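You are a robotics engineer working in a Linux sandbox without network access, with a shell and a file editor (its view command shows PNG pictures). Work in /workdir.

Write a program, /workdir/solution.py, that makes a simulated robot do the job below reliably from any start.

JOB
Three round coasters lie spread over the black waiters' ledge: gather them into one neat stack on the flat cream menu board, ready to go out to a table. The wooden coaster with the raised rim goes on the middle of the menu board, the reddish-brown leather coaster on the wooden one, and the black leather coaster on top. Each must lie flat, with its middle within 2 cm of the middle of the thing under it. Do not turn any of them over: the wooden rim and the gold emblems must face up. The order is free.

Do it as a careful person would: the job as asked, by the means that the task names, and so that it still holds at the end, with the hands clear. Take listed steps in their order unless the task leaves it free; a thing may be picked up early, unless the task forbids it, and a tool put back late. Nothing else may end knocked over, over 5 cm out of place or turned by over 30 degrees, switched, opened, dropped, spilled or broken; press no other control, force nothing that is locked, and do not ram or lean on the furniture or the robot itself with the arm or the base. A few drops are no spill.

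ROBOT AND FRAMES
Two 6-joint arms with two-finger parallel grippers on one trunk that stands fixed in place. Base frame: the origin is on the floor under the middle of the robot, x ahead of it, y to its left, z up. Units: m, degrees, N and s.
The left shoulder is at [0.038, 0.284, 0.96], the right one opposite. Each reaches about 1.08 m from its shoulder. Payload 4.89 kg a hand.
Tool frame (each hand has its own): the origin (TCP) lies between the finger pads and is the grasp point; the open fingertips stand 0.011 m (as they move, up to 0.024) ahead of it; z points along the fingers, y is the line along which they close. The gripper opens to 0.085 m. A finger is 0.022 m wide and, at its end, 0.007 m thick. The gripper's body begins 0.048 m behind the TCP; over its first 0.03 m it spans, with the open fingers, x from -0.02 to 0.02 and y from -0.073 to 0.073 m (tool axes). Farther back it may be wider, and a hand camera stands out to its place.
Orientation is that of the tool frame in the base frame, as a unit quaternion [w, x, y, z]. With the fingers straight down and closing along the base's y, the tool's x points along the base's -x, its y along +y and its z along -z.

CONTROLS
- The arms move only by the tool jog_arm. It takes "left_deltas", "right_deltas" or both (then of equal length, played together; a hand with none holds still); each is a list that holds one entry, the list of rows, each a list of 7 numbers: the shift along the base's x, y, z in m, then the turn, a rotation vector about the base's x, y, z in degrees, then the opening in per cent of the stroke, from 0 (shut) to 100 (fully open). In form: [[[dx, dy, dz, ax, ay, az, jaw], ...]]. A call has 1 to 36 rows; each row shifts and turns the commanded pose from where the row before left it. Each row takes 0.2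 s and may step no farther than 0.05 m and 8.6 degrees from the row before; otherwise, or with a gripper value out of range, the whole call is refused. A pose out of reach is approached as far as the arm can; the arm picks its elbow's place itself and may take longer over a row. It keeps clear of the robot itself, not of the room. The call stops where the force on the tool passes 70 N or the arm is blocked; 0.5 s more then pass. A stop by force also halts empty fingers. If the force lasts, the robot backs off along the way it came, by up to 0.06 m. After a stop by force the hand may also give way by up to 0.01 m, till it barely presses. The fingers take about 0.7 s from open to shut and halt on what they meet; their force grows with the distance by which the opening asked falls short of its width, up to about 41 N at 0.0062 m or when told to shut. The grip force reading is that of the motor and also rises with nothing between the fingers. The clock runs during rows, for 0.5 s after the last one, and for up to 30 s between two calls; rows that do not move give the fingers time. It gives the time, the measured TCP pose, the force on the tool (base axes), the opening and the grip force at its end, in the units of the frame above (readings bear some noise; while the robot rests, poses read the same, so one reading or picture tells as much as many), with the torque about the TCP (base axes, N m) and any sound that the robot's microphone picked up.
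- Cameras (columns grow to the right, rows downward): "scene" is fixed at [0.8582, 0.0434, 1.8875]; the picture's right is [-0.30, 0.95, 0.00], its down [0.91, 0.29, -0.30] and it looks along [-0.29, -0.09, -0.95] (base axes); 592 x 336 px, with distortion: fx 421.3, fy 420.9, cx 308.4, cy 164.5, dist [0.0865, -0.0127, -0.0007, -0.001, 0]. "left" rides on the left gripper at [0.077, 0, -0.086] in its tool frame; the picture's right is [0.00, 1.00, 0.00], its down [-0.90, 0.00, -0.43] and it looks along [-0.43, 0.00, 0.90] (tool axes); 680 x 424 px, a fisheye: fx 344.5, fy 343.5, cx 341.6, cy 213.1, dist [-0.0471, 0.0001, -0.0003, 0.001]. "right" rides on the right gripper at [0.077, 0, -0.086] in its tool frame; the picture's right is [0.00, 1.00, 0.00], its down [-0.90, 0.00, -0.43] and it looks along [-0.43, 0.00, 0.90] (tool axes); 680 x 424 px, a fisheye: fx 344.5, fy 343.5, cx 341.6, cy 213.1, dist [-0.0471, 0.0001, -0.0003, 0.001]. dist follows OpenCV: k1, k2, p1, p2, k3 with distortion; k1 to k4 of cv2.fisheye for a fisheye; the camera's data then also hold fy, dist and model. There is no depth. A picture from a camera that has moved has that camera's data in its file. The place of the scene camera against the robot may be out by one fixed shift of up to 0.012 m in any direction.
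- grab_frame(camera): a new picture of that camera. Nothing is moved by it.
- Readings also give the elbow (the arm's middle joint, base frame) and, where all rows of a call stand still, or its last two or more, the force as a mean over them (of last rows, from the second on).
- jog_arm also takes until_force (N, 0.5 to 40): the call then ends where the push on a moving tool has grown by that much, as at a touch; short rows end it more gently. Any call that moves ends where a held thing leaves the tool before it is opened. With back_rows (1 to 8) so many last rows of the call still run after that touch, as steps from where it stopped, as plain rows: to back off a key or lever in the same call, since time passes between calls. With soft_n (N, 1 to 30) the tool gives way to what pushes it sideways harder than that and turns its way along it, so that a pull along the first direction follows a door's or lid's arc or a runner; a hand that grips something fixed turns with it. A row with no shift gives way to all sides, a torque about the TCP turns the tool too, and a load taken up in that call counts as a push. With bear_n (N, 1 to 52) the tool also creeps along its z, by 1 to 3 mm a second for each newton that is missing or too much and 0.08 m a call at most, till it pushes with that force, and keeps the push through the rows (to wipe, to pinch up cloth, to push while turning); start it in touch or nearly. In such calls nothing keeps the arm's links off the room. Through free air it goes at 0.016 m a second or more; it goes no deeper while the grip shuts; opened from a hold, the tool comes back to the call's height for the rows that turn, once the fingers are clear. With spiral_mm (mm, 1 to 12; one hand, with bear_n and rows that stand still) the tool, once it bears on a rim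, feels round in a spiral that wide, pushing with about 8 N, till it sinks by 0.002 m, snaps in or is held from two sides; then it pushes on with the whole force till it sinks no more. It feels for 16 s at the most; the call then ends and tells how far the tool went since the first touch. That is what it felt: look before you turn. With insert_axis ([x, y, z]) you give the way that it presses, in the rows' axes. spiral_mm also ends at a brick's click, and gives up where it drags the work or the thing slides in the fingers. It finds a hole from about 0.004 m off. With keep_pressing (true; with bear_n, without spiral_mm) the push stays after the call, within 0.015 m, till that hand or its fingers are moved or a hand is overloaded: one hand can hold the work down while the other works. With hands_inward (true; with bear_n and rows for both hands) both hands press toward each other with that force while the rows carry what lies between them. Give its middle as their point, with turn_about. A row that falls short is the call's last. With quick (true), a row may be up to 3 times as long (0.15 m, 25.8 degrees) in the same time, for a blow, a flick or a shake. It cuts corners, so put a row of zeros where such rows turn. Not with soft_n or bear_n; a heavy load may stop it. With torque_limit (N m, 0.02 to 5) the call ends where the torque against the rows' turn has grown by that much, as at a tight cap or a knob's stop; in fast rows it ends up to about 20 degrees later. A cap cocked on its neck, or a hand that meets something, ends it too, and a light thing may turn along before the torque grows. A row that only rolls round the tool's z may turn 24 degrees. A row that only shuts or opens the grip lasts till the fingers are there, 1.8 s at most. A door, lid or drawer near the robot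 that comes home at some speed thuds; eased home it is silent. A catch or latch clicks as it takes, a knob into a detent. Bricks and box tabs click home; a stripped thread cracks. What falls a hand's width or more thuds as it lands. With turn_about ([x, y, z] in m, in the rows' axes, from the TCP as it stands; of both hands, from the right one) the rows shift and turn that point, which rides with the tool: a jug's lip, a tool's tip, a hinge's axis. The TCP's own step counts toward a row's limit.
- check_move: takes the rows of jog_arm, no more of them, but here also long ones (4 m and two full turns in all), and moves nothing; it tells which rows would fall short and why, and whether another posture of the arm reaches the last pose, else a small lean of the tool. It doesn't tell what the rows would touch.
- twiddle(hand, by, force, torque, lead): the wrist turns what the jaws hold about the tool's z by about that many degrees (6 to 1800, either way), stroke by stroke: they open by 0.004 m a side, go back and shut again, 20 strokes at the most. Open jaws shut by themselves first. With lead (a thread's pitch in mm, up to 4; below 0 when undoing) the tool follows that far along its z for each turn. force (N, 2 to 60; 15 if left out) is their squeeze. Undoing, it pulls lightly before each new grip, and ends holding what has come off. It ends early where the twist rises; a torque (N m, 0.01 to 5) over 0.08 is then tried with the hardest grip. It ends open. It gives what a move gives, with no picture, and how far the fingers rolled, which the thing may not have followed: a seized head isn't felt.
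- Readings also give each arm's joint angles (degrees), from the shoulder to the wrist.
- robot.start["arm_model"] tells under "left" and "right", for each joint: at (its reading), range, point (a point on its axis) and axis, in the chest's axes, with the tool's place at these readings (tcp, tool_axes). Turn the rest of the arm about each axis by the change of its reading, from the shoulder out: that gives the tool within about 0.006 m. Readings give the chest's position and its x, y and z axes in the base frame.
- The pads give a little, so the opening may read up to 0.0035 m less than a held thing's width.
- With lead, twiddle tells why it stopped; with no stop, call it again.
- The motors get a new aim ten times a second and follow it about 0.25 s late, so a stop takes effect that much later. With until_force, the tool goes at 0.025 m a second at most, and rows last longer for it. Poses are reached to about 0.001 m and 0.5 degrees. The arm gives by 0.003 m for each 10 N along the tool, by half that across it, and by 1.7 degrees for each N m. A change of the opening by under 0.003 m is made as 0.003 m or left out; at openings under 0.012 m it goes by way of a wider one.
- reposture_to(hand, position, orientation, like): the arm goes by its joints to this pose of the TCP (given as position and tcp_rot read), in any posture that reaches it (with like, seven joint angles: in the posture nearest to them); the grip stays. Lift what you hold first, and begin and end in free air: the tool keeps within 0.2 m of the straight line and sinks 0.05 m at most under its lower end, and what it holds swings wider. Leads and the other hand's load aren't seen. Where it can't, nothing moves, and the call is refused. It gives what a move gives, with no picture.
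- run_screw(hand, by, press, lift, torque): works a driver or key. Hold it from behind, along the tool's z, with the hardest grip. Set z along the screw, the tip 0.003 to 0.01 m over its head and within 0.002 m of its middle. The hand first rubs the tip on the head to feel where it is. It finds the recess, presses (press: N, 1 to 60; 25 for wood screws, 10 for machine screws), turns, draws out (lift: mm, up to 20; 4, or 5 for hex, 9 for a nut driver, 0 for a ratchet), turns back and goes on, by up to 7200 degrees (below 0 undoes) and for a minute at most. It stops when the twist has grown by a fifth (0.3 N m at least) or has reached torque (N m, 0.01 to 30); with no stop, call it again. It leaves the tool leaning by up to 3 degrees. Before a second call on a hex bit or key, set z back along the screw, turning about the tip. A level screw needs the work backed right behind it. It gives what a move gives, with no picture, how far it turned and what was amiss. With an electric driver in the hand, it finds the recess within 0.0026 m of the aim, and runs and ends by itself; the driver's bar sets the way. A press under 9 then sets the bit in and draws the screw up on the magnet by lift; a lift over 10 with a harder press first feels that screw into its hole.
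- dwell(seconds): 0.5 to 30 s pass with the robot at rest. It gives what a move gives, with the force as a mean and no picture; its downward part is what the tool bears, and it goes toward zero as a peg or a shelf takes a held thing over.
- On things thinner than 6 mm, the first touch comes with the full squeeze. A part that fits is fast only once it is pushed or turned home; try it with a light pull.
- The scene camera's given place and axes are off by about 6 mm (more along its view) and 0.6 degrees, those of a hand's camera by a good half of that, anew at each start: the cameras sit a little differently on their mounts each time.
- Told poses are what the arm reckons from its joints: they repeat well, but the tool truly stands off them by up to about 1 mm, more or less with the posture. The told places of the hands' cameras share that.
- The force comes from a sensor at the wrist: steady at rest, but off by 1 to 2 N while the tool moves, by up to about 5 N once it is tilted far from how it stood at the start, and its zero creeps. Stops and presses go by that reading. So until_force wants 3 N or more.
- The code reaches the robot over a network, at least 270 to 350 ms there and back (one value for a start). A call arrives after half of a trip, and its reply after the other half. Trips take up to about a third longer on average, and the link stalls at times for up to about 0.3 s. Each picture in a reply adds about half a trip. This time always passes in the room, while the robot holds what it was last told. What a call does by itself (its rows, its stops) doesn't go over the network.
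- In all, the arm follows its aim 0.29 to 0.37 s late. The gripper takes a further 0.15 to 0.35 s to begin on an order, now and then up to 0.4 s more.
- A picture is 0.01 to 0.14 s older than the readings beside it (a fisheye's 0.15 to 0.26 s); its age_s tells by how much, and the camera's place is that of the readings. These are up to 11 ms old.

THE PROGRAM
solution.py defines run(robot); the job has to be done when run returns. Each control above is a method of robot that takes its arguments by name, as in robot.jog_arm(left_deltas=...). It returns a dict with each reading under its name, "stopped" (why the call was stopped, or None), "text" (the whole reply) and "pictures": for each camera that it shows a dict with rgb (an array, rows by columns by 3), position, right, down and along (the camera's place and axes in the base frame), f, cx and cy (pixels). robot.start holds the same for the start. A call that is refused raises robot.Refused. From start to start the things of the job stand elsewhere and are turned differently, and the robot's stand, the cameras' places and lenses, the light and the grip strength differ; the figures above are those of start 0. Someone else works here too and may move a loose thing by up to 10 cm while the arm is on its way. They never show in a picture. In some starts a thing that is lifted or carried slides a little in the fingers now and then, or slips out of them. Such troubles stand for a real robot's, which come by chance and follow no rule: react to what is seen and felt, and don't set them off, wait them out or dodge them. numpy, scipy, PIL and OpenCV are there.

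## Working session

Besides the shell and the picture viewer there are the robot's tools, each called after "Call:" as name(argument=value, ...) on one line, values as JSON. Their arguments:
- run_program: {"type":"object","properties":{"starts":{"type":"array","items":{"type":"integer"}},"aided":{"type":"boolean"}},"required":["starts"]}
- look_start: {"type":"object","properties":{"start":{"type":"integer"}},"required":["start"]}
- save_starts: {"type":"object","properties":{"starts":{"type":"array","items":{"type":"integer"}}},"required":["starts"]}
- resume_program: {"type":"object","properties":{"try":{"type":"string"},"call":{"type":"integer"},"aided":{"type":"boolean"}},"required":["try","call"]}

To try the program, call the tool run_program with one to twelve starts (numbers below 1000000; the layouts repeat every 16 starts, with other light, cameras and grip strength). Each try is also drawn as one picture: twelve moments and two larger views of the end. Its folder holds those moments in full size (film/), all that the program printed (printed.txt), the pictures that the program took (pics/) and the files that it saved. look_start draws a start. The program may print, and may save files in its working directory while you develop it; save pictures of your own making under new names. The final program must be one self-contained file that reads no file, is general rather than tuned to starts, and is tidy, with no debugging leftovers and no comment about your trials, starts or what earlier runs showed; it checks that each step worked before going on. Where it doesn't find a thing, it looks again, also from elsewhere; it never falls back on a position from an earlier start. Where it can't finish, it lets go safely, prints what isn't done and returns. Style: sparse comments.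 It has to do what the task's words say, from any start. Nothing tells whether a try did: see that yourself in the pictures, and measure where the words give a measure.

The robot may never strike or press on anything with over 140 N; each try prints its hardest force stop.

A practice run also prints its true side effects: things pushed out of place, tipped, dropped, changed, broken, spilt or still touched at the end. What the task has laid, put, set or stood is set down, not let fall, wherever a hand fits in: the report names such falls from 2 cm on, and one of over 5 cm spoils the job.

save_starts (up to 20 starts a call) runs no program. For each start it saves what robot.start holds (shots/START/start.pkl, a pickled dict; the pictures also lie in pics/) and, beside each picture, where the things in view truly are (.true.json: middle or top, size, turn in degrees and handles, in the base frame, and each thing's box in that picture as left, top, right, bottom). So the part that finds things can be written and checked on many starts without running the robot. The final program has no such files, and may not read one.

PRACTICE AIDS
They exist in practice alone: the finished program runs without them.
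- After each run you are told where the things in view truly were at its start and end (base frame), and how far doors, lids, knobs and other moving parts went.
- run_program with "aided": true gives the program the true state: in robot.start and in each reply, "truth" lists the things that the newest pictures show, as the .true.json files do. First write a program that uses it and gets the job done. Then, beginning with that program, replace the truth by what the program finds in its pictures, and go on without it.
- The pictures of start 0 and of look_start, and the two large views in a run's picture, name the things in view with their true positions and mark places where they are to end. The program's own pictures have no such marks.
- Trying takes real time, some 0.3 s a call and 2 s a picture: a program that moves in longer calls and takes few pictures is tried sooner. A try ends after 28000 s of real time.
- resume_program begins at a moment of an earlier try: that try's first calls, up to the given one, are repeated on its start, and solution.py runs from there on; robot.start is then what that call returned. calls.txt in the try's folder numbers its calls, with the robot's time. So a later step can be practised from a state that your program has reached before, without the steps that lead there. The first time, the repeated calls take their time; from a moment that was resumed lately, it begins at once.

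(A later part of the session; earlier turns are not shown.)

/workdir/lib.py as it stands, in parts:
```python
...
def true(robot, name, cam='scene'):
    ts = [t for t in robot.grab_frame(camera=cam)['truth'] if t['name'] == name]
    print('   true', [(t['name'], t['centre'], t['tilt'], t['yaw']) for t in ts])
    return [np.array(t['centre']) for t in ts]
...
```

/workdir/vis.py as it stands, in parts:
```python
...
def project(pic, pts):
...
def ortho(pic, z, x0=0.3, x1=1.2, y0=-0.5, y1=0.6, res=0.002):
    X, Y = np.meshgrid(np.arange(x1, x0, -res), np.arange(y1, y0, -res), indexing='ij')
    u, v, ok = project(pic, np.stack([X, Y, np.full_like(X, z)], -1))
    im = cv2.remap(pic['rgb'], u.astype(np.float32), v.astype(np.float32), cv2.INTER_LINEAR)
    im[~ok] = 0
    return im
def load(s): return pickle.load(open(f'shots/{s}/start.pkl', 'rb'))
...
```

Call:
run_program(starts=[16,20,23,26,28,31], aided=true)

```text
start 16: the program ran to its end; ended at 24 s after 15 calls; force stops 0; side effects: none; picture: runs/009_start16/film.png
truly, at the start (base frame, m): wooden coaster middle [0.795, -0.23, 0.958], turned -62.0 degrees; menu board middle [0.634, -0.062, 0.952], turned -140.0 degrees; coaster middle [0.585, 0.166, 0.952], turned 50.0 degrees; coaster middle [0.709, 0.247, 0.952], turned -63.0 degrees; steel straw middle [0.896, -0.061, 1.047], turned -18.0 degrees; steel straw middle [0.908, -0.041, 1.035], turned -50.0 degrees
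truly, at the end (base frame, m): wooden coaster middle [0.795, -0.23, 0.958], turned -62.0 degrees; menu board middle [0.634, -0.062, 0.952], turned -140.0 degrees; coaster middle [0.585, 0.166, 0.952], turned 50.0 degrees; coaster middle [0.709, 0.247, 0.952], turned -63.0 degrees; steel straw middle [0.915, 0.039, 1.059], turned -46.0 degrees; steel straw middle [0.903, 0.023, 1.051], turned -42.0 degrees; sake bottle middle [0.919, 0.495, 1.062], turned -45.0 degrees; steel straw middle [0.908, -0.041, 1.035], turned -50.0 degrees; steel straw middle [0.896, -0.061, 1.047], turned -18.0 degrees; straw box middle [0.936, -0.046, 1.012], turned -45.0 degrees; steel straw middle [0.973, -0.046, 1.038], turned -11.0 degrees; steel straw middle [0.97, -0.057, 1.036], turned -37.0 degrees; steel straw middle [0.965, -0.094, 1.039], turned -9.0 degrees; napkin bundle middle [1.084, 0.039, 1.02], turned -5.0 degrees; steel straw middle [0.949, -0.117, 1.047], turned -140.0 degrees; steel straw middle [1.007, -0.08, 1.059], turned -45.0 degrees
w t 9.7 stop  []
     right [ 0.8027 -0.2289  1.1116] F [-0.7 -0.3  0.3] T [ 0.01 -0.09 -0.01] open 0.0852 0.0
l t 18.2 stop  []
     left [ 0.6402 -0.0651  1.1065] F [-0.1  0.1  0.4] T [ 0.   -0.01  0.  ] open 0.0852 0.1
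l t 21.1 stop  []
     left [0.5913 0.1633 1.1059] F [ 0.2 -0.1  0. ] T [0.02 0.02 0.  ] open 0.0852 0.0
l t 23.7 stop  []
     left [0.7159 0.2428 1.1057] F [ 0.1 -0.1 -0.2] T [0.01 0.02 0.  ] open 0.0852 0.0

start 20: the program ran to its end; ended at 26 s after 15 calls; force stops 0; side effects: none; picture: runs/009_start20/film.png
truly, at the start (base frame, m): wooden coaster middle [0.913, -0.22, 0.958], turned -19.0 degrees; menu board middle [0.83, 0.026, 0.952], turned -51.0 degrees; coaster middle [0.547, 0.093, 0.952], turned -143.0 degrees; coaster middle [0.78, 0.181, 0.952], turned -65.0 degrees
truly, at the end (base frame, m): wooden coaster middle [0.913, -0.22, 0.958], turned -19.0 degrees; menu board middle [0.83, 0.026, 0.952], turned -51.0 degrees; coaster middle [0.547, 0.093, 0.952], turned -143.0 degrees; coaster middle [0.78, 0.181, 0.952], turned -65.0 degrees; steel straw middle [1.008, 0.017, 1.059], turned -46.0 degrees; steel straw middle [0.996, 0.001, 1.051], turned -42.0 degrees; steel straw middle [1.001, -0.062, 1.035], turned -50.0 degrees; steel straw middle [0.989, -0.082, 1.047], turned -18.0 degrees; straw box middle [1.028, -0.067, 1.012], turned -45.0 degrees; steel straw middle [1.066, -0.068, 1.038], turned -11.0 degrees; steel straw middle [1.063, -0.079, 1.036], turned -37.0 degrees; sake bottle middle [0.99, 0.495, 1.062], turned -45.0 degrees; steel straw middle [1.058, -0.115, 1.039], turned -9.0 degrees; steel straw middle [1.041, -0.138, 1.047], turned -140.0 degrees; steel straw middle [1.1, -0.101, 1.059], turned -45.0 degrees; steel straw middle [1.052, -0.149, 1.06], turned -41.0 degrees
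w t 9.6 stop  []
     right [ 0.8186 -0.17    1.196 ] F [-0.1 -0.1  0.4] T [ 0.04 -0.01  0.  ] open 0.0852 0.1
l t 18.8 stop  []
     left [0.8033 0.0564 1.1142] F [-0.3  1.1  0.1] T [-0.15 -0.04 -0.01] open 0.0852 0.0
l t 22.2 stop  []
     left [0.5526 0.0891 1.1059] F [ 0.1  0.1 -0.1] T [0.   0.   0.01] open 0.0852 0.0
l t 25.6 stop  []
     left [0.7861 0.1776 1.1057] F [-0.7  0.2 -0.2] T [-0.05 -0.12  0.  ] open 0.0852 0.0

start 23: the program ran to its end; ended at 27 s after 15 calls; force stops 0; side effects: none; picture: runs/009_start23/film.png
truly, at the start (base frame, m): wooden coaster middle [0.801, -0.241, 0.958], turned 112.0 degrees; menu board middle [0.782, 0.071, 0.952], turned -161.0 degrees; coaster middle [0.494, 0.156, 0.952], turned -46.0 degrees; coaster middle [0.713, 0.305, 0.952], turned -41.0 degrees; steel straw middle [0.921, -0.085, 1.047], turned -18.0 degrees; steel straw middle [0.933, -0.065, 1.035], turned -50.0 degrees; steel straw middle [0.928, -0.002, 1.051], turned -42.0 degrees
truly, at the end (base frame, m): wooden coaster middle [0.801, -0.241, 0.958], turned 112.0 degrees; menu board middle [0.782, 0.071, 0.952], turned -161.0 degrees; coaster middle [0.494, 0.156, 0.952], turned -46.0 degrees; coaster middle [0.713, 0.305, 0.952], turned -41.0 degrees; sake bottle middle [0.919, 0.495, 1.062], turned -45.0 degrees; steel straw middle [0.94, 0.014, 1.059], turned -46.0 degrees; steel straw middle [0.928, -0.002, 1.051], turned -42.0 degrees; steel straw middle [0.933, -0.065, 1.035], turned -50.0 degrees; steel straw middle [0.921, -0.085, 1.047], turned -18.0 degrees; decanter middle [1.096, 0.53, 1.123], turned -45.0 degrees
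w t 10.1 stop  []
     right [ 0.8082 -0.2398  1.1115] F [0.3 0.1 0.1] T [0.01 0.04 0.  ] open 0.0853 0.0
l t 18.8 stop  []
     left [0.7883 0.0676 1.1055] F [-0.3  0.6  1. ] T [-0.1  -0.06 -0.01] open 0.0853 0.1
l t 22.4 stop  []
     left [0.5002 0.1524 1.1065] F [0.5 0.3 1. ] T [-0.04  0.07 -0.01] open 0.0853 0.0
l t 25.8 stop  []
     left [0.7192 0.3008 1.1062] F [-0.6  0.5  0.4] T [-0.08 -0.07 -0.03] open 0.0853 0.0

start 26: the program ran to its end; ended at 26 s after 15 calls; force stops 0; side effects: none; picture: runs/009_start26/film.png
truly, at the start (base frame, m): wooden coaster middle [0.819, -0.139, 0.958], turned 73.0 degrees; menu board middle [0.644, 0.009, 0.952], turned 76.0 degrees; coaster middle [0.568, 0.248, 0.952], turned -121.0 degrees; coaster middle [0.715, 0.192, 0.952], turned -128.0 degrees
truly, at the end (base frame, m): wooden coaster middle [0.819, -0.139, 0.958], turned 73.0 degrees; menu board middle [0.644, 0.009, 0.952], turned 76.0 degrees; coaster middle [0.568, 0.248, 0.952], turned -121.0 degrees; coaster middle [0.715, 0.192, 0.952], turned -128.0 degrees; steel straw middle [0.89, 0.107, 1.051], turned -42.0 degrees; steel straw middle [0.902, 0.123, 1.059], turned -46.0 degrees; steel straw middle [0.895, 0.044, 1.035], turned -50.0 degrees; steel straw middle [0.882, 0.023, 1.047], turned -18.0 degrees; straw box middle [0.922, 0.038, 1.012], turned -45.0 degrees; steel straw middle [0.96, 0.038, 1.038], turned -11.0 degrees; steel straw middle [0.957, 0.027, 1.036], turned -37.0 degrees; steel straw middle [0.952, -0.01, 1.039], turned -9.0 degrees; steel straw middle [0.935, -0.032, 1.047], turned -140.0 degrees; steel straw middle [0.945, -0.043, 1.06], turned -41.0 degrees; steel straw middle [0.993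, 0.005, 1.059], turned -45.0 degrees; napkin bundle middle [1.072, 0.122, 1.02], turned -5.0 degrees
w t 11.0 stop  []
     right [ 0.8267 -0.1385  1.1116] F [0.4 0.3 0. ] T [-0.02  0.04  0.  ] open 0.0851 0.1
l t 19.6 stop  []
     left [0.6491 0.0063 1.1068] F [-0.5  0.3  0.3] T [-0.03 -0.09  0.02] open 0.0851 0.0
l t 22.8 stop  []
     left [0.5743 0.2444 1.1059] F [-0.8 -0.9  0.2] T [ 0.15 -0.13  0.01] open 0.0851 0.0
l t 25.4 stop  []
     left [0.7211 0.1885 1.1054] F [-0.3 -0.1  0. ] T [ 0.   -0.04  0.  ] open 0.0851 0.1

start 28: the program ran to its end; ended at 27 s after 15 calls; force stops 0; side effects: none; picture: runs/009_start28/film.png
truly, at the start (base frame, m): wooden coaster middle [0.827, -0.29, 0.958], turned -41.0 degrees; menu board middle [0.711, -0.023, 0.952], turned -74.0 degrees; coaster middle [0.628, 0.13, 0.952], turned 72.0 degrees; coaster middle [0.689, 0.344, 0.952], turned -50.0 degrees; sake bottle middle [0.919, 0.495, 1.062], turned -45.0 degrees
truly, at the end (base frame, m): wooden coaster middle [0.827, -0.29, 0.958], turned -41.0 degrees; menu board middle [0.711, -0.023, 0.952], turned -74.0 degrees; coaster middle [0.628, 0.13, 0.952], turned 72.0 degrees; coaster middle [0.689, 0.344, 0.952], turned -50.0 degrees; sake bottle middle [0.919, 0.495, 1.062], turned -45.0 degrees; steel straw middle [0.941, -0.029, 1.059], turned -46.0 degrees; decanter middle [1.096, 0.53, 1.123], turned -45.0 degrees
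w t 12.2 stop  []
     right [ 0.8334 -0.2892  1.1116] F [0.2 0.2 0.1] T [-0.04  0.03  0.01] open 0.0853 0.1
l t 20.9 stop  []
     left [ 0.7164 -0.0268  1.1066] F [-0.1  0.6  0. ] T [-0.09 -0.02  0.  ] open 0.0853 0.1
l t 23.7 stop  []
     left [0.6337 0.1268 1.1059] F [ 0.5 -0.3  0. ] T [0.04 0.07 0.01] open 0.0853 0.0
l t 26.8 stop  []
     left [0.6951 0.3404 1.1064] F [ 0.  -0.3  0. ] T [ 0.02 -0.02  0.01] open 0.0853 0.1

start 31: the program ran to its end; ended at 27 s after 15 calls; force stops 0; side effects: none; picture: runs/009_start31/film.png
truly, at the start (base frame, m): wooden coaster middle [0.815, -0.092, 0.958], turned -138.0 degrees; menu board middle [0.676, 0.045, 0.952], turned 140.0 degrees; coaster middle [0.532, 0.109, 0.952], turned 38.0 degrees; coaster middle [0.841, 0.298, 0.952], turned 58.0 degrees
truly, at the end (base frame, m): wooden coaster middle [0.815, -0.092, 0.958], turned -138.0 degrees; menu board middle [0.676, 0.045, 0.952], turned 140.0 degrees; coaster middle [0.532, 0.109, 0.952], turned 38.0 degrees; coaster middle [0.841, 0.298, 0.952], turned 58.0 degrees; steel straw middle [0.974, 0.075, 1.059], turned -46.0 degrees; steel straw middle [0.962, 0.059, 1.051], turned -42.0 degrees; sake bottle middle [0.919, 0.566, 1.062], turned -45.0 degrees; steel straw middle [0.967, -0.004, 1.035], turned -50.0 degrees; steel straw middle [0.955, -0.025, 1.047], turned -18.0 degrees; straw box middle [0.994, -0.01, 1.012], turned -45.0 degrees; steel straw middle [1.029, -0.021, 1.036], turned -37.0 degrees; napkin bundle middle [1.144, 0.074, 1.02], turned -5.0 degrees; napkin jar middle [1.143, 0.069, 0.997], turned -45.0 degrees; steel straw middle [1.024, -0.058, 1.039], turned -9.0 degrees; decanter middle [1.096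, 0.601, 1.123], turned -45.0 degrees; steel straw middle [1.066, -0.044, 1.059], turned -45.0 degrees
w t 11.3 stop  []
     right [ 0.821  -0.0916  1.1114] F [-0.1 -0.3  0.3] T [ 0.03 -0.02  0.02] open 0.0853 0.0
l t 20.1 stop  []
     left [0.6828 0.042  1.1064] F [ 0.   0.9 -0.1] T [-0.15  0.01 -0.03] open 0.0853 0.1
l t 22.8 stop  []
     left [0.5382 0.1058 1.1057] F [ 0.5 -0.1 -0.2] T [ 0.01  0.08 -0.02] open 0.0853 0.1
l t 26.6 stop  []
     left [0.847  0.2946 1.1053] F [0.2 0.1 0. ] T [-0.01  0.03  0.  ] open 0.0853 0.0
```

```bash
cd /workdir; ls runs/009_start16 runs/009_start16/pics | tr '\n' ' '; python3 - <<'EOF'
import pickle, numpy as np, cv2
rows=[]
for s in (16,20,23,26,28,31):
    log=pickle.load(open(f'runs/009_start{s}/log.pkl','rb'))
    ims=[list(p.values())[0]['rgb'] for t,p,_ in log[1:]]
    rows.append(np.hstack([cv2.resize(ims[i],(400,250),interpolation=cv2.INTER_AREA) for i in (1,3,4,6)]))
cv2.imwrite('v/m.png',np.vstack(rows)[...,::-1])
EOF
```

```text
runs/009_start16: calls.txt film film.png log.pkl pics printed.txt solution.py  runs/009_start16/pics: 000_left.json 000_left.png 000_right.json 000_right.png 000_scene.json 000_scene.png 002_right.json 002_right.png 004_right.json 004_right.png 007_right.json 007_right.png 009_right.json 009_right.png 013_left.json 013_left.png 016_left.json 016_left.png 018_left.json 018_left.png 
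```

View /workdir/v/m.png

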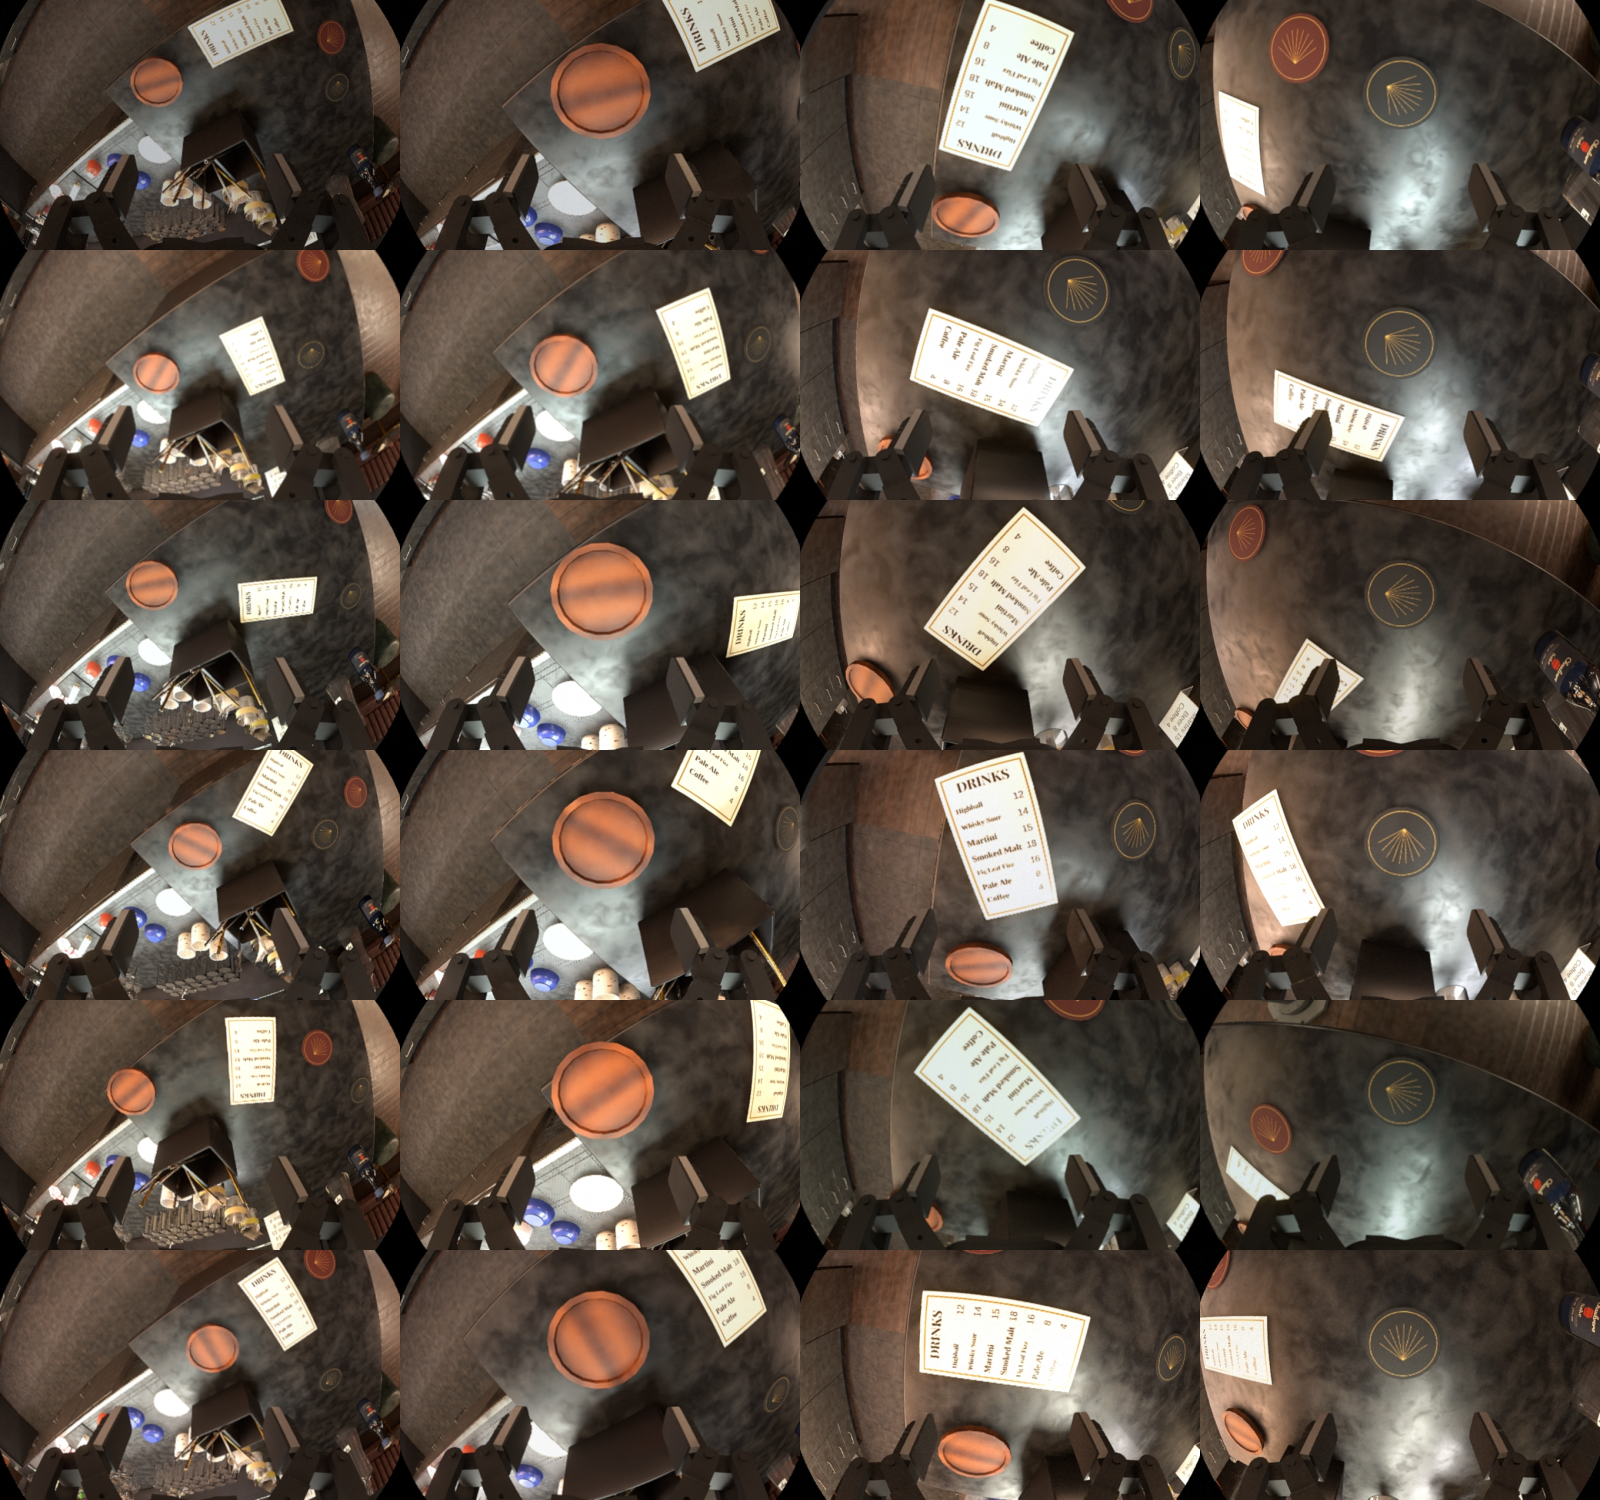

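```bash
cd /workdir; cat > st.py <<'EOF'
from vis import *
import time
def finger_mask():
    m = np.ones((424, 680), np.uint8)
    return m
def unfingered(pic, u, v):
    a, b = (u - pic['cx']) / pic['f'], (v - pic['cy']) / pic['fy']
    return ~((b > 0.11) & (np.abs(a) > 0.26) & (b > 0.11 + (np.abs(a) - 0.45) * 0.7)) & (b < 0.53)
def tall_points(pics, res=0.003):
    ref = pics[len(pics) // 2]
    cam = ref['position']
    X, Y = np.meshgrid(np.arange(0.45, 1.5, res), np.arange(-0.6, 0.75, res), indexing='ij')
    grey = [cv2.GaussianBlur(np.sqrt(p['rgb'].astype(np.float32).mean(2) + 8), (0, 0), 0.9) for p in pics]
    H = cam[2] - 0.95
    scales = 1 / np.linspace(0.45, 2.3, 56)
    base = np.stack([X, Y, np.full_like(X, 0.95)], -1) - cam
    box = lambda a: cv2.blur(a, (9, 9))
    def warp(i, s):
        u, v, ok = project(pics[i], cam + base * s)
        ok &= unfingered(pics[i], u, v)
        g = cv2.remap(grey[i], u.astype(np.float32), v.astype(np.float32), cv2.INTER_LINEAR)
        return g, box(ok.astype(np.float32)) > 0.99
    g0, ok0 = warp(len(pics) // 2, 1)
    m0 = box(g0); v0 = box(g0 * g0) - m0 * m0
    vol = []
    for s in scales:
        sc = []
        for i in (0, len(pics) - 1):
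            g, ok = warp(i, s)
            m = box(g)
            sc.append(np.where(ok & ok0, (box(g * g0) - m * m0) / np.sqrt((box(g * g) - m * m + 0.004) * (v0 + 0.004)), 0))
        vol.append(np.minimum(*sc))
    vol = np.array(vol)
    k = vol.argmax(0); best = vol.max(0)
    rival = np.where(np.abs(np.arange(len(scales))[:, None, None] - k) > 4, vol, -1).max(0)
    P = cam + base * scales[k][..., None]
    good = (best > 0.85) & (best - rival > 0.12)
    return P, good, g0
if __name__ == '__main__':
    ims = []
    for s in (16, 20, 23, 26, 28, 31):
        log = pickle.load(open(f'runs/009_start{s}/log.pkl', 'rb'))
        pics = [p['right'] for t, p, _ in log if t == 'stereo']
        t0 = time.time(); P, good, g0 = tall_points(pics); print(time.time() - t0)
        im = ortho(pics[1], 0.95); im = (255 * (im / 255.)**0.7).astype(np.uint8)
        for p in P[good]:
            h = p[2] - 0.95
            if h < -0.012: continue
            col = (0, 160, 0) if h < 0.012 else (0, 0, 255) if h < 0.035 else (255, 0, 0) if h < 0.135 else (255, 255, 0)
            cv2.circle(im, (int((0.6 - p[1]) / 0.002), int((1.2 - p[0]) / 0.002)), 0, col, -1)
        for t in sum([l[2] for l in log], []):
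            if t['name'] == 'straw box':
                c = t['centre']; q = np.array([c[:2] + a * 0.085 * np.array([.7071, -.7071]) + b * 0.06 * np.array([.7071, .7071]) for a, b in ((1, 1), (1, -1), (-1, -1), (-1, 1))])
                cv2.polylines(im, [np.c_[(0.6 - q[:, 1]) / 0.002, (1.2 - q[:, 0]) / 0.002].astype(np.int32)], True, (0, 255, 255))
        ims.append(im)
    cv2.imwrite('v/m.png', np.vstack([np.hstack(ims[:3]), np.hstack(ims[3:])])[..., ::-1])
EOF
python3 st.py
```

```text
1.090806484222412
1.0473477840423584
0.9412360191345215
0.9951424598693848
1.0364739894866943
1.0887086391448975
```

View /workdir/v/m.png

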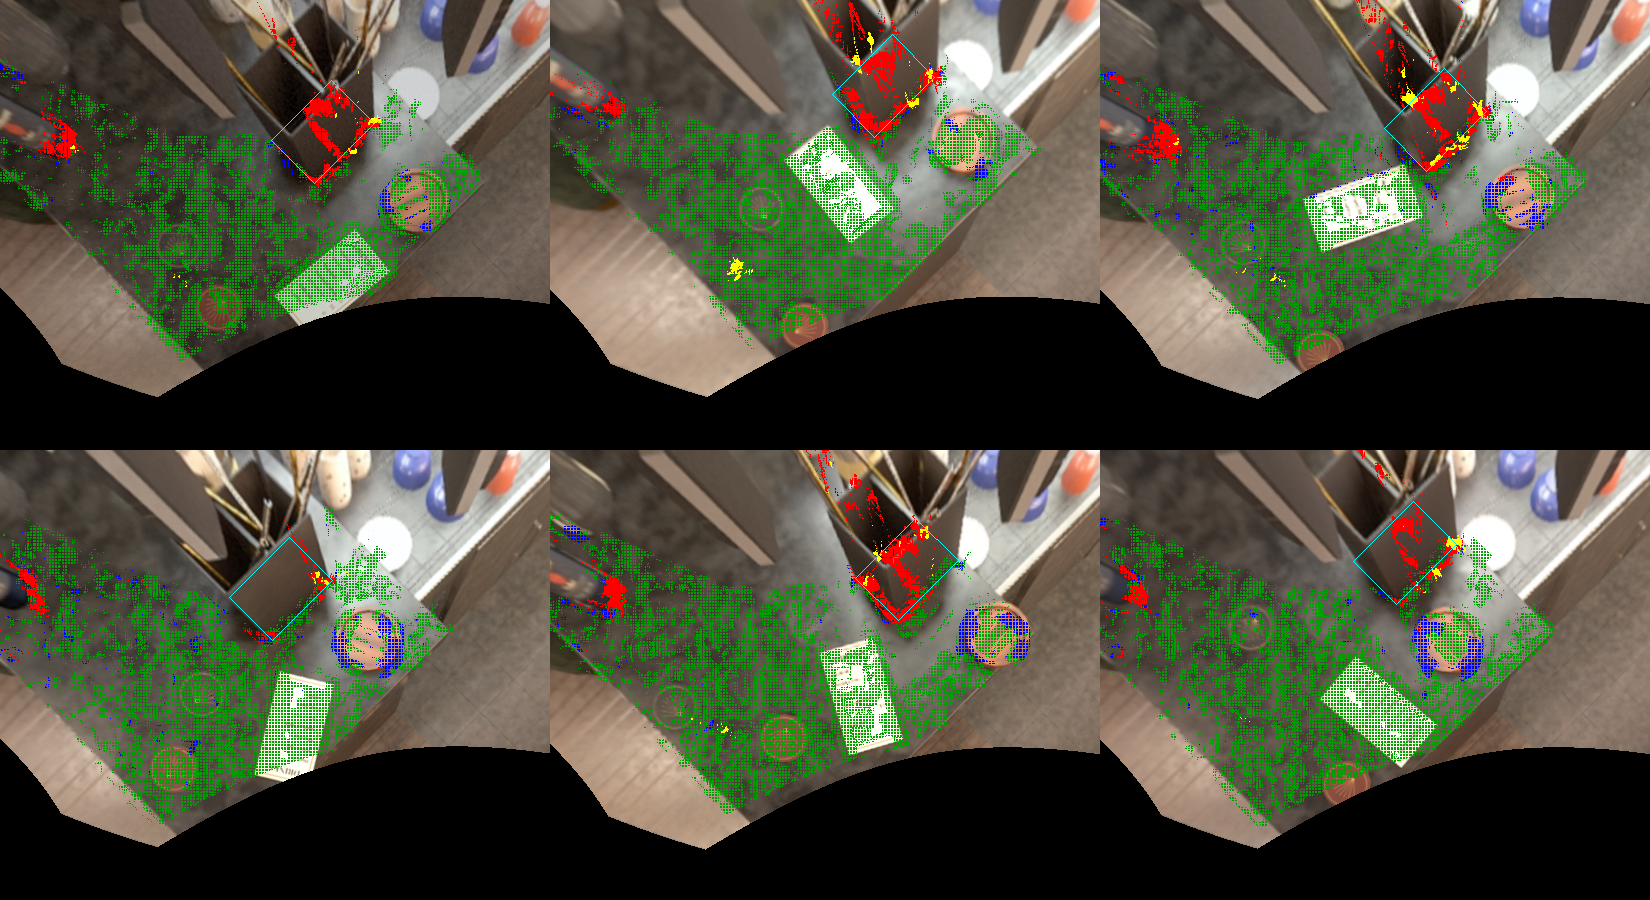

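```bash
cd /workdir; python3 - <<'EOF'
from vis import *
ims=[]
for s in (16,20,23,26,28,31):
    log=pickle.load(open(f'runs/009_start{s}/log.pkl','rb'))
    T=log[0][2]
    cs=[t for t in T if t['name']=='coaster']; w=[t for t in T if t['name']=='wooden coaster'][0]; m=[t for t in T if t['name']=='menu board'][0]
    row=[]
    pl=[l for l in log if l[0]=='coaster']
    for t,pic,z in [(cs[0],pl[0][1]['left'],0.954),(cs[1],pl[1][1]['left'],0.954),(w,log[4][1]['right'],0.967),(cs[0],log[0][1]['scene'],0.954),(cs[1],log[0][1]['scene'],0.954),(w,log[0][1]['scene'],0.967)]:
        c=t['centre']
        im=ortho(pic,z,c[0]-0.08,c[0]+0.08,c[1]-0.08,c[1]+0.08,0.0008)[:200,:200].copy()
        cv2.drawMarker(im,(100,100),(0,255,0),0,8)
        row.append(im)
    ims.append(np.hstack(row))
    # radial profile
    pic=pl[1][1]['left']; c=np.array(cs[1]['centre']); c[2]=0.954
    a=np.linspace(0,2*np.pi,180,endpoint=False); rr=np.arange(0.030,0.055,0.00025)
    P=c+np.stack([np.cos(a)[:,None]*rr,np.sin(a)[:,None]*rr,0*a[:,None]*rr],-1)
    u,v,_=project(pic,P); pr=cv2.remap(pic['rgb'],u.astype('f4'),v.astype('f4'),1).astype(float)
    g=pr[...,0]-pr[...,2]; r=rr[cv2.GaussianBlur(g,(0,0),2).argmax(1)]
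    A=np.c_[np.cos(a),np.sin(a),np.ones_like(a)]; sol=np.linalg.lstsq(A,r,rcond=None)[0]
    print(s,'ring',sol.round(4),np.std(r-A@sol).round(5))
cv2.imwrite('v/m.png',np.vstack(ims)[...,::-1])
EOF
```

```text
16 ring [0.0012 0.0001 0.0419] 8e-05
20 ring [ 0.0013 -0.0025  0.0415] 0.00011
23 ring [ 0.0035 -0.0029  0.0399] 0.00015
26 ring [0.0002 0.001  0.0411] 9e-05
28 ring [0.0014 0.0017 0.0399] 9e-05
31 ring [0.0038 0.0009 0.0415] 0.00011
```

View /workdir/v/m.png

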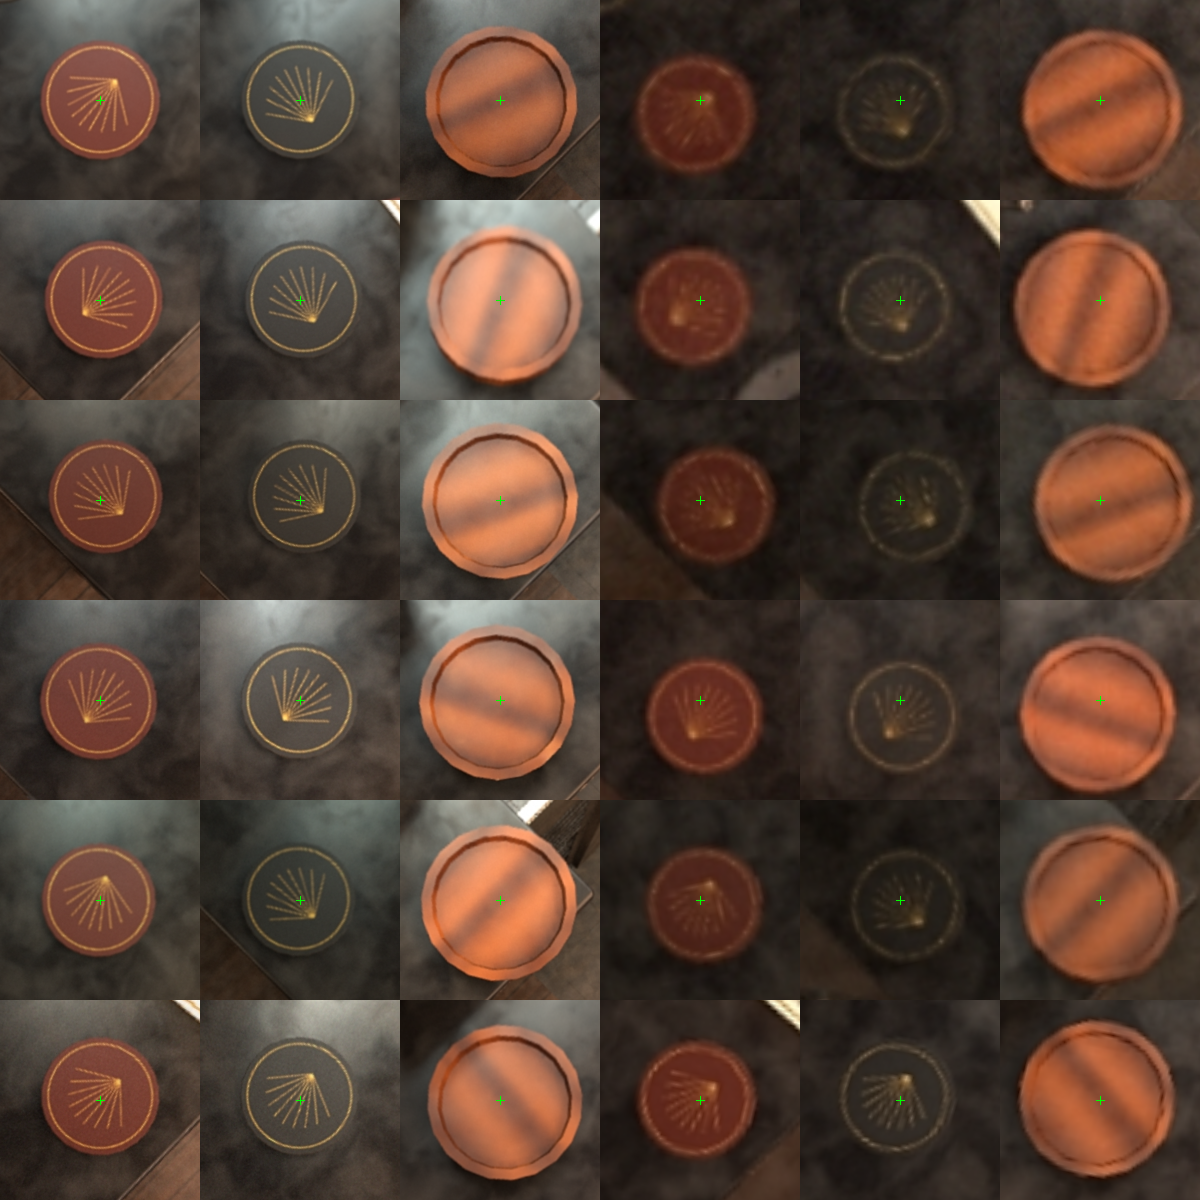

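```bash
cd /workdir; cat > p_head.py <<'EOF'
"""Stack three coasters on the menu board.

All three are wider than the jaws. The wooden one is carried between both hands;
a leather one is pinched by its edge, a little short of its widest part.
"""
from collections import namedtuple

import cv2
import numpy as np
from scipy import ndimage
from scipy.spatial import ConvexHull
from scipy.spatial.transform import Rotation

LEDGE_Z = 0.95
THIN = 0.004
WOOD_H = 0.017
WOOD_R = 0.061
LEATHER_R = 0.047
RING_R = 0.041
BOARD_HALF = np.array([0.105, 0.055])
AREA = (0.32, 1.04, -0.46, 0.54)

UP = np.array([0.0, 0.0, 1.0])
STROKE = 0.085
CAMERA = np.array([0.077, 0.0, -0.086])

Thing = namedtuple('Thing', 'xy angle quality')


def unit(deg):
    return np.array([np.cos(np.radians(deg)), np.sin(np.radians(deg))])


def bearing(v):
    return float(np.degrees(np.arctan2(v[1], v[0])))


def at(xy, z):
    xy = np.asarray(xy, float)
    return np.concatenate([xy, np.broadcast_to(z, xy.shape[:-1])[..., None]], -1)


def dist(a, b):
    return np.linalg.norm(np.asarray(a) - b, axis=-1)


EOF
cat > p_vision.py <<'EOF'
# ---------------------------------------------------------------- pictures

def project(pic, points):
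    """Pixel places of base-frame points, and whether the picture shows them."""
    d = points - np.asarray(pic['position'])
    x, y, z = (d @ np.asarray(pic[k]) for k in ('right', 'down', 'along'))
    k = pic['dist']
    if pic['model'] == 'fisheye':
        r = np.hypot(x, y) + 1e-12
        t = np.arctan2(r, z)
        t2 = t * t
        s = t * (1 + t2 * (k[0] + t2 * (k[1] + t2 * (k[2] + t2 * k[3])))) / r
        a, b = x * s, y * s
        fingers = (np.abs(a) > 0.29) & (b > 0.13 + 0.7 * np.maximum(np.abs(a) - 0.45, 0))
        ok = (t < 1.0) & (b < 0.54) & ~fingers
    else:
        x, y = x / np.maximum(z, 1e-6), y / np.maximum(z, 1e-6)
        r2 = x * x + y * y
        s = 1 + r2 * (k[0] + r2 * (k[1] + r2 * k[4]))
        a = x * s + 2 * k[2] * x * y + k[3] * (r2 + 2 * x * x)
        b = y * s + k[2] * (r2 + 2 * y * y) + 2 * k[3] * x * y
        ok = (z > 0) & (r2 < 1.5)
    u, v = pic['cx'] + pic['f'] * a, pic['cy'] + pic['fy'] * b
    h, w = pic['rgb'].shape[:2]
    ok &= (u >= 0) & (u <= w - 1) & (v >= 0) & (v <= h - 1)
    return u.astype(np.float32), v.astype(np.float32), ok


def sample(pic, points, image=None):
    u, v, ok = project(pic, points)
    image = pic['rgb'].astype(np.float32) if image is None else image
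    return cv2.remap(image, u, v, cv2.INTER_LINEAR, borderMode=cv2.BORDER_REPLICATE), ok


def grid(area, step):
    xs, ys = np.arange(area[0], area[1], step), np.arange(area[2], area[3], step)
    return np.stack(np.meshgrid(xs, ys, indexing='ij'), -1)


def brightness(rgb):
    return np.log(rgb[..., 1] + 12)


def redness(rgb):
    return (rgb[..., 0] - rgb[..., 1]) / (rgb[..., 0] + rgb[..., 1] + 60)


def pixel_size(pic, xy):
    return dist(at(xy, LEDGE_Z), pic['position']) / pic['f']


def peaks(score, count, floor):
    tops = np.argwhere((score == ndimage.maximum_filter(score, 9)) & (score > floor))
    return [tuple(i) for i in sorted(tops, key=lambda i: -score[tuple(i)])[:count]]


def band_mean(image, seen, band):
    """Mean of the image under a kernel's band, over the part that is in view."""
    band = band.astype(np.float32) / band.sum()
    seen = seen.astype(np.float32)
    total, share = (cv2.filter2D(a, -1, band, borderType=cv2.BORDER_CONSTANT)
                    for a in (image * seen, seen))
    return total / np.maximum(share, 0.45)


def fit_outline(pic, outline, response, params):
    """Move an outline onto the picture's edges; gives its parameters and their support.

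    outline(params) gives points, outward normals and how each point moves along
    its normal with each parameter; response(rgb, n) rates profiles across it.
    """
    params = np.array(params, float)
    px = pixel_size(pic, params[:2])
    step = 0.0005
    gap = int(round(np.clip(1.7 * px, 0.0025, 0.0045) / step))
    for reach in (0.008, 0.004, 0.004):
        points, normals, moves = outline(params)
        n = int(reach / step)
        offsets = np.arange(-n - gap, n + gap + 1) * step
        rgb, ok = sample(pic, points[:, None] + offsets[:, None] * at(normals, 0)[:, None])
        rating = response(cv2.blur(rgb, (3, 1)), gap)
        seen = ok.all(1)
        usable = seen & (rating.max(1) > 1)
        if usable.sum() < 12:
            return params, 0.0, 0.0
        shift = offsets[gap + rating.argmax(1)]
        weight = usable.astype(float)
        tolerance = max(0.0012, 0.6 * px)
        for scale in (4, 3, 2, 1.5, 1, 1):
            normal = moves.T @ (moves * weight[:, None]) + 0.05 * np.diag((moves**2).mean(0))
            change = np.linalg.solve(normal, moves.T @ (shift * weight))
            error = shift - moves @ change
            weight = usable / (1 + (error / (scale * tolerance))**2)**2
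        params += change
    support = usable & (np.abs(error) < 1.5 * tolerance)
    return params, support.sum() / seen.sum(), support.mean()


def circle_outline(pic, z, radius, wall=0.0):
    """A disc's top edge, or its bottom edge where the wall faces the camera."""
    normals = unit(np.arange(0, 360, 3)).T

    def outline(p):
        rim = p[:2] + normals * (radius + p[2])
        facing = ((pic['position'][:2] - rim) * normals).sum(1) > 0
        return at(rim, z - wall * facing), normals, np.c_[normals, np.ones(len(normals))]
    return outline


def board_outline(p):
    long, short = unit(np.degrees(p[2])), unit(np.degrees(p[2]) + 90)
    rim, normals = [], []
    for along, across, (a, b) in ((long, short, BOARD_HALF), (short, long, BOARD_HALF[::-1])):
        for side in (-1, 1):
            for t in np.arange(-a + 0.005, a - 0.004, 0.005):
                rim.append(along * t + across * side * b * (1 + p[3]))
                normals.append(across * side)
    rim, normals = np.array(rim), np.array(normals)
    turn = rim[:, 0] * normals[:, 1] - rim[:, 1] * normals[:, 0]
    return at(p[:2] + rim, LEDGE_Z + THIN), normals, np.c_[normals, turn, (rim * normals).sum(1)]


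def colour_at(pic, xy, z, inner, outer):
    points = xy + unit(np.arange(0, 360, 5)).T[:, None] * np.linspace(inner, outer, 6)[:, None]
    rgb, ok = sample(pic, at(points, z))
    return np.median(rgb[ok], 0) if ok.any() else np.zeros(3)


def radii(step):
    return dist(grid((-0.08, 0.0801) * 2, step), 0)


def find_board(pic, area):
    step = 0.004
    xy = grid(area, step)
    rgb, seen = sample(pic, at(xy, LEDGE_Z + THIN))
    pale = np.clip((rgb.min(2) - 60) / 100, 0, 1)
    offsets = grid((-0.136, 0.1361) * 2, step)
    angles = np.arange(0, 180, 5)
    scores = []
    for angle in angles:
        out = (np.abs(offsets @ np.c_[unit(angle), unit(angle + 90)]) - BOARD_HALF).max(-1)
        scores.append(band_mean(pale, seen, (out < 0) & (out > -0.014))
                      - band_mean(pale, seen, (out > 0) & (out < 0.014)))
    scores = np.array(scores)

    def edge(rgb, n):
        level = np.log(rgb.min(2) + 12)
        return (level[:, :-2 * n] - level[:, 2 * n:]) / 0.2 * (rgb.min(2)[:, :-2 * n] > 100)

    found = []
    for i in peaks(scores.max(0), 3, 0.15):
        start = (*xy[i], np.radians(angles[scores[:, i[0], i[1]].argmax()]), 0)
        p, fraction, share = fit_outline(pic, board_outline, edge, start)
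        if fraction > 0.6 and share > 0.5 and abs(p[3]) < 0.07:
            found.append(Thing(p[:2], np.degrees(p[2]), share))
    return max(found, key=lambda t: t.quality, default=None)


def find_wood(pic, area, z):
    step = 0.002
    xy = grid(area, step)
    rgb, seen = sample(pic, at(xy, z))
    red, r = redness(rgb), radii(step)
    score = (band_mean(red, seen, (r > 0.05) & (r < 0.06))
             - band_mean(red, seen, (r > 0.064) & (r < 0.074)))

    def edge(rgb, n):
        level = redness(rgb)
        return (level[:, :-2 * n] - level[:, 2 * n:]) / 0.04

    found = []
    for i in peaks(score, 4, 0.03):
        outline = circle_outline(pic, z, WOOD_R - 0.0005, WOOD_H)
        p, fraction, share = fit_outline(pic, outline, edge, (*xy[i], 0))
        rim = colour_at(pic, p[:2], z, 0.052, 0.058)
        if fraction > 0.6 and share > 0.35 and abs(p[2]) < 0.006 and redness(rim) > 0.09:
            found.append(Thing(p[:2], 0, share))
    return max(found, key=lambda t: t.quality, default=None)


def find_rings(pic, area, z):
    """Leather coasters, known by their gold rings, as (colour, thing)."""
    step = 0.002
    xy = grid(area, step)
    rgb, seen = sample(pic, at(xy, z), cv2.GaussianBlur(pic['rgb'].astype(np.float32), (0, 0), 0.6))
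    thin = cv2.morphologyEx(brightness(rgb), cv2.MORPH_TOPHAT, np.ones((4, 4), np.uint8))
    thin, r = np.minimum(thin, 0.3), radii(step)
    sizes = (-0.003, -0.001, 0.001, 0.003)
    scores = np.array([band_mean(thin, seen, np.abs(r - RING_R - s) < 0.0013)
                       - band_mean(thin, seen, np.abs(np.abs(r - RING_R - s) - 0.0045) < 0.0011)
                       for s in sizes])

    def ridge(rgb, n):
        level = brightness(rgb)
        return (level[:, n:-n] - np.maximum(level[:, :-2 * n], level[:, 2 * n:])) / 0.06

    found = []
    for i in peaks(scores.max(0), 6, 0.02):
        start = (*xy[i], sizes[scores[:, i[0], i[1]].argmax()])
        p, fraction, share = fit_outline(pic, circle_outline(pic, z, RING_R), ridge, start)
        face = colour_at(pic, p[:2], z, 0.02, 0.036)
        ring = colour_at(pic, p[:2], z, RING_R + p[2] - 0.0003, RING_R + p[2] + 0.0003)
        gain = ring - face
        golden = gain[0] > 1.25 * gain[2] and gain[1] > 6
        if DEBUG: DEBUG.append((p, fraction, share, face, ring))
        if fraction > 0.6 and share > 0.4 and abs(p[2]) < 0.0055 and golden:
            if all(dist(p[:2], t.xy) > 0.004 for _, t in found):
                found.append(('red' if redness(face) > 0.11 else 'black', Thing(p[:2], 0, share)))
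    return found


EOF
cat > tv.py <<'EOF'
exec(open('p_head.py').read() + open('p_vision.py').read())
import pickle, glob, json, time, sys
DEBUG = [0]
def data():
    for s in sorted(glob.glob('shots/*'), key=lambda s: int(s.split('/')[1])):
        st = pickle.load(open(s + '/start.pkl', 'rb'))
        T = sum([json.load(open(f'{s}/pics/000_{c}.true.json'))['things'] for c in st['pictures']], [])
        for c, p in st['pictures'].items(): yield f'{s}/{c}', p, T
    for f in sorted(glob.glob('runs/*/log.pkl')):
        log = pickle.load(open(f, 'rb'))
        for k, (tag, pics, T) in enumerate(log):
            for c, p in pics.items(): yield f'{f[5:-8]}/{k}{tag}/{c}', p, T
def vis_share(p, c, r):
    return project(p, at(np.array(c[:2]) + unit(np.arange(0, 360, 10)).T * r, c[2]))[2].mean()
if __name__ == '__main__':
  rows = []; errs = {}; t0 = time.time(); n = 0
  for name, p, T in data():
    n += 1
    T = list({(t['name'], tuple(t['centre'])): t for t in T}.values())
    del DEBUG[1:]
    res = {'menu board': [find_board(p, AREA)], 'wooden coaster': [find_wood(p, AREA, 0.967)], 'coaster': [t for _, t in find_rings(p, AREA, 0.954)]}
    for k, fs in res.items():
        fs = [f for f in fs if f]; ts = [t for t in T if t['name'] == k]
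        for f in fs:
            e = min([dist(f.xy, t['centre'][:2]) for t in ts], default=9)
            if e > (0.04 if 'scene' in name else 0.015): print('FALSE', name, k, f, round(e, 3))
            else: errs.setdefault((k, 'scene' in name), []).append(e)
        for t in ts:
            v = vis_share(p, t['centre'], 0.08 if 'menu' in k else 0.05)
            if v > 0.8 and not any(dist(f.xy, t['centre'][:2]) < 0.04 for f in fs): print('MISS', name, k, t['centre'], round(v, 2), 'range', dist(t['centre'], p['position']).round(2))
    for q, fr, sh, face, ring in DEBUG[1:]:
        ts = [t for t in T if t['name'] == 'coaster' and dist(q[:2], t['centre'][:2]) < 0.035]
        rows.append((name, len(ts), fr, sh, q[2], face, ring))
  for k, e in errs.items(): print(k, len(e), np.mean(e).round(4), np.max(e).round(4))
  print((time.time() - t0) / n)
  pickle.dump(rows, open('v/rows.pkl', 'wb'))
EOF
python3 tv.py
```

```text
MISS shots/1/scene coaster [0.556, 0.115, 0.952] 1.0 range 1.08
MISS shots/3/scene coaster [0.472, 0.132, 0.952] 1.0 range 1.06
MISS shots/4/left coaster [0.78, 0.18, 0.952] 1.0 range 0.48
MISS shots/5/right wooden coaster [0.811, -0.121, 0.958] 1.0 range 0.46
MISS shots/5/right coaster [0.78, 0.322, 0.952] 1.0 range 0.65
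MISS shots/6/left coaster [0.8, 0.194, 0.952] 1.0 range 0.5
MISS shots/8/scene coaster [0.486, 0.159, 0.952] 1.0 range 1.17
FALSE shots/9/left wooden coaster Thing(xy=array([ 0.83785515, -0.19060254]), angle=0, quality=np.float64(0.5666666666666667)) 0.016
MISS shots/11/scene coaster [0.479, 0.086, 0.952] 1.0 range 1.03
MISS shots/11/left wooden coaster [0.822, -0.189, 0.958] 1.0 range 0.64
MISS shots/14/scene coaster [0.779, 0.131, 0.952] 1.0 range 1.11
MISS shots/15/scene coaster [0.532, 0.109, 0.952] 1.0 range 1.02
MISS 009_start16/0start/scene coaster [0.585, 0.166, 0.952] 1.0 range 1.01
MISS 009_start16/0start/right wooden coaster [0.795, -0.23, 0.958] 1.0 range 0.46
MISS 009_start20/0start/scene coaster [0.547, 0.093, 0.952] 1.0 range 1.06
MISS 009_start20/0start/right wooden coaster [0.913, -0.22, 0.958] 1.0 range 0.6
MISS 009_start23/0start/scene coaster [0.494, 0.156, 0.952] 1.0 range 1.06
MISS 009_start26/5menu board/left wooden coaster [0.819, -0.139, 0.958] 1.0 range 0.38
MISS 009_start28/0start/scene coaster [0.628, 0.13, 0.952] 1.0 range 1.18
('menu board', True) 22 0.0111 0.0255
('wooden coaster', True) 22 0.0113 0.0259
('coaster', True) 34 0.0114 0.0251
('menu board', False) 56 0.0042 0.0093
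('wooden coaster', False) 44 0.0045 0.0127
('coaster', False) 123 0.0044 0.0111
0.5446393843050357
```

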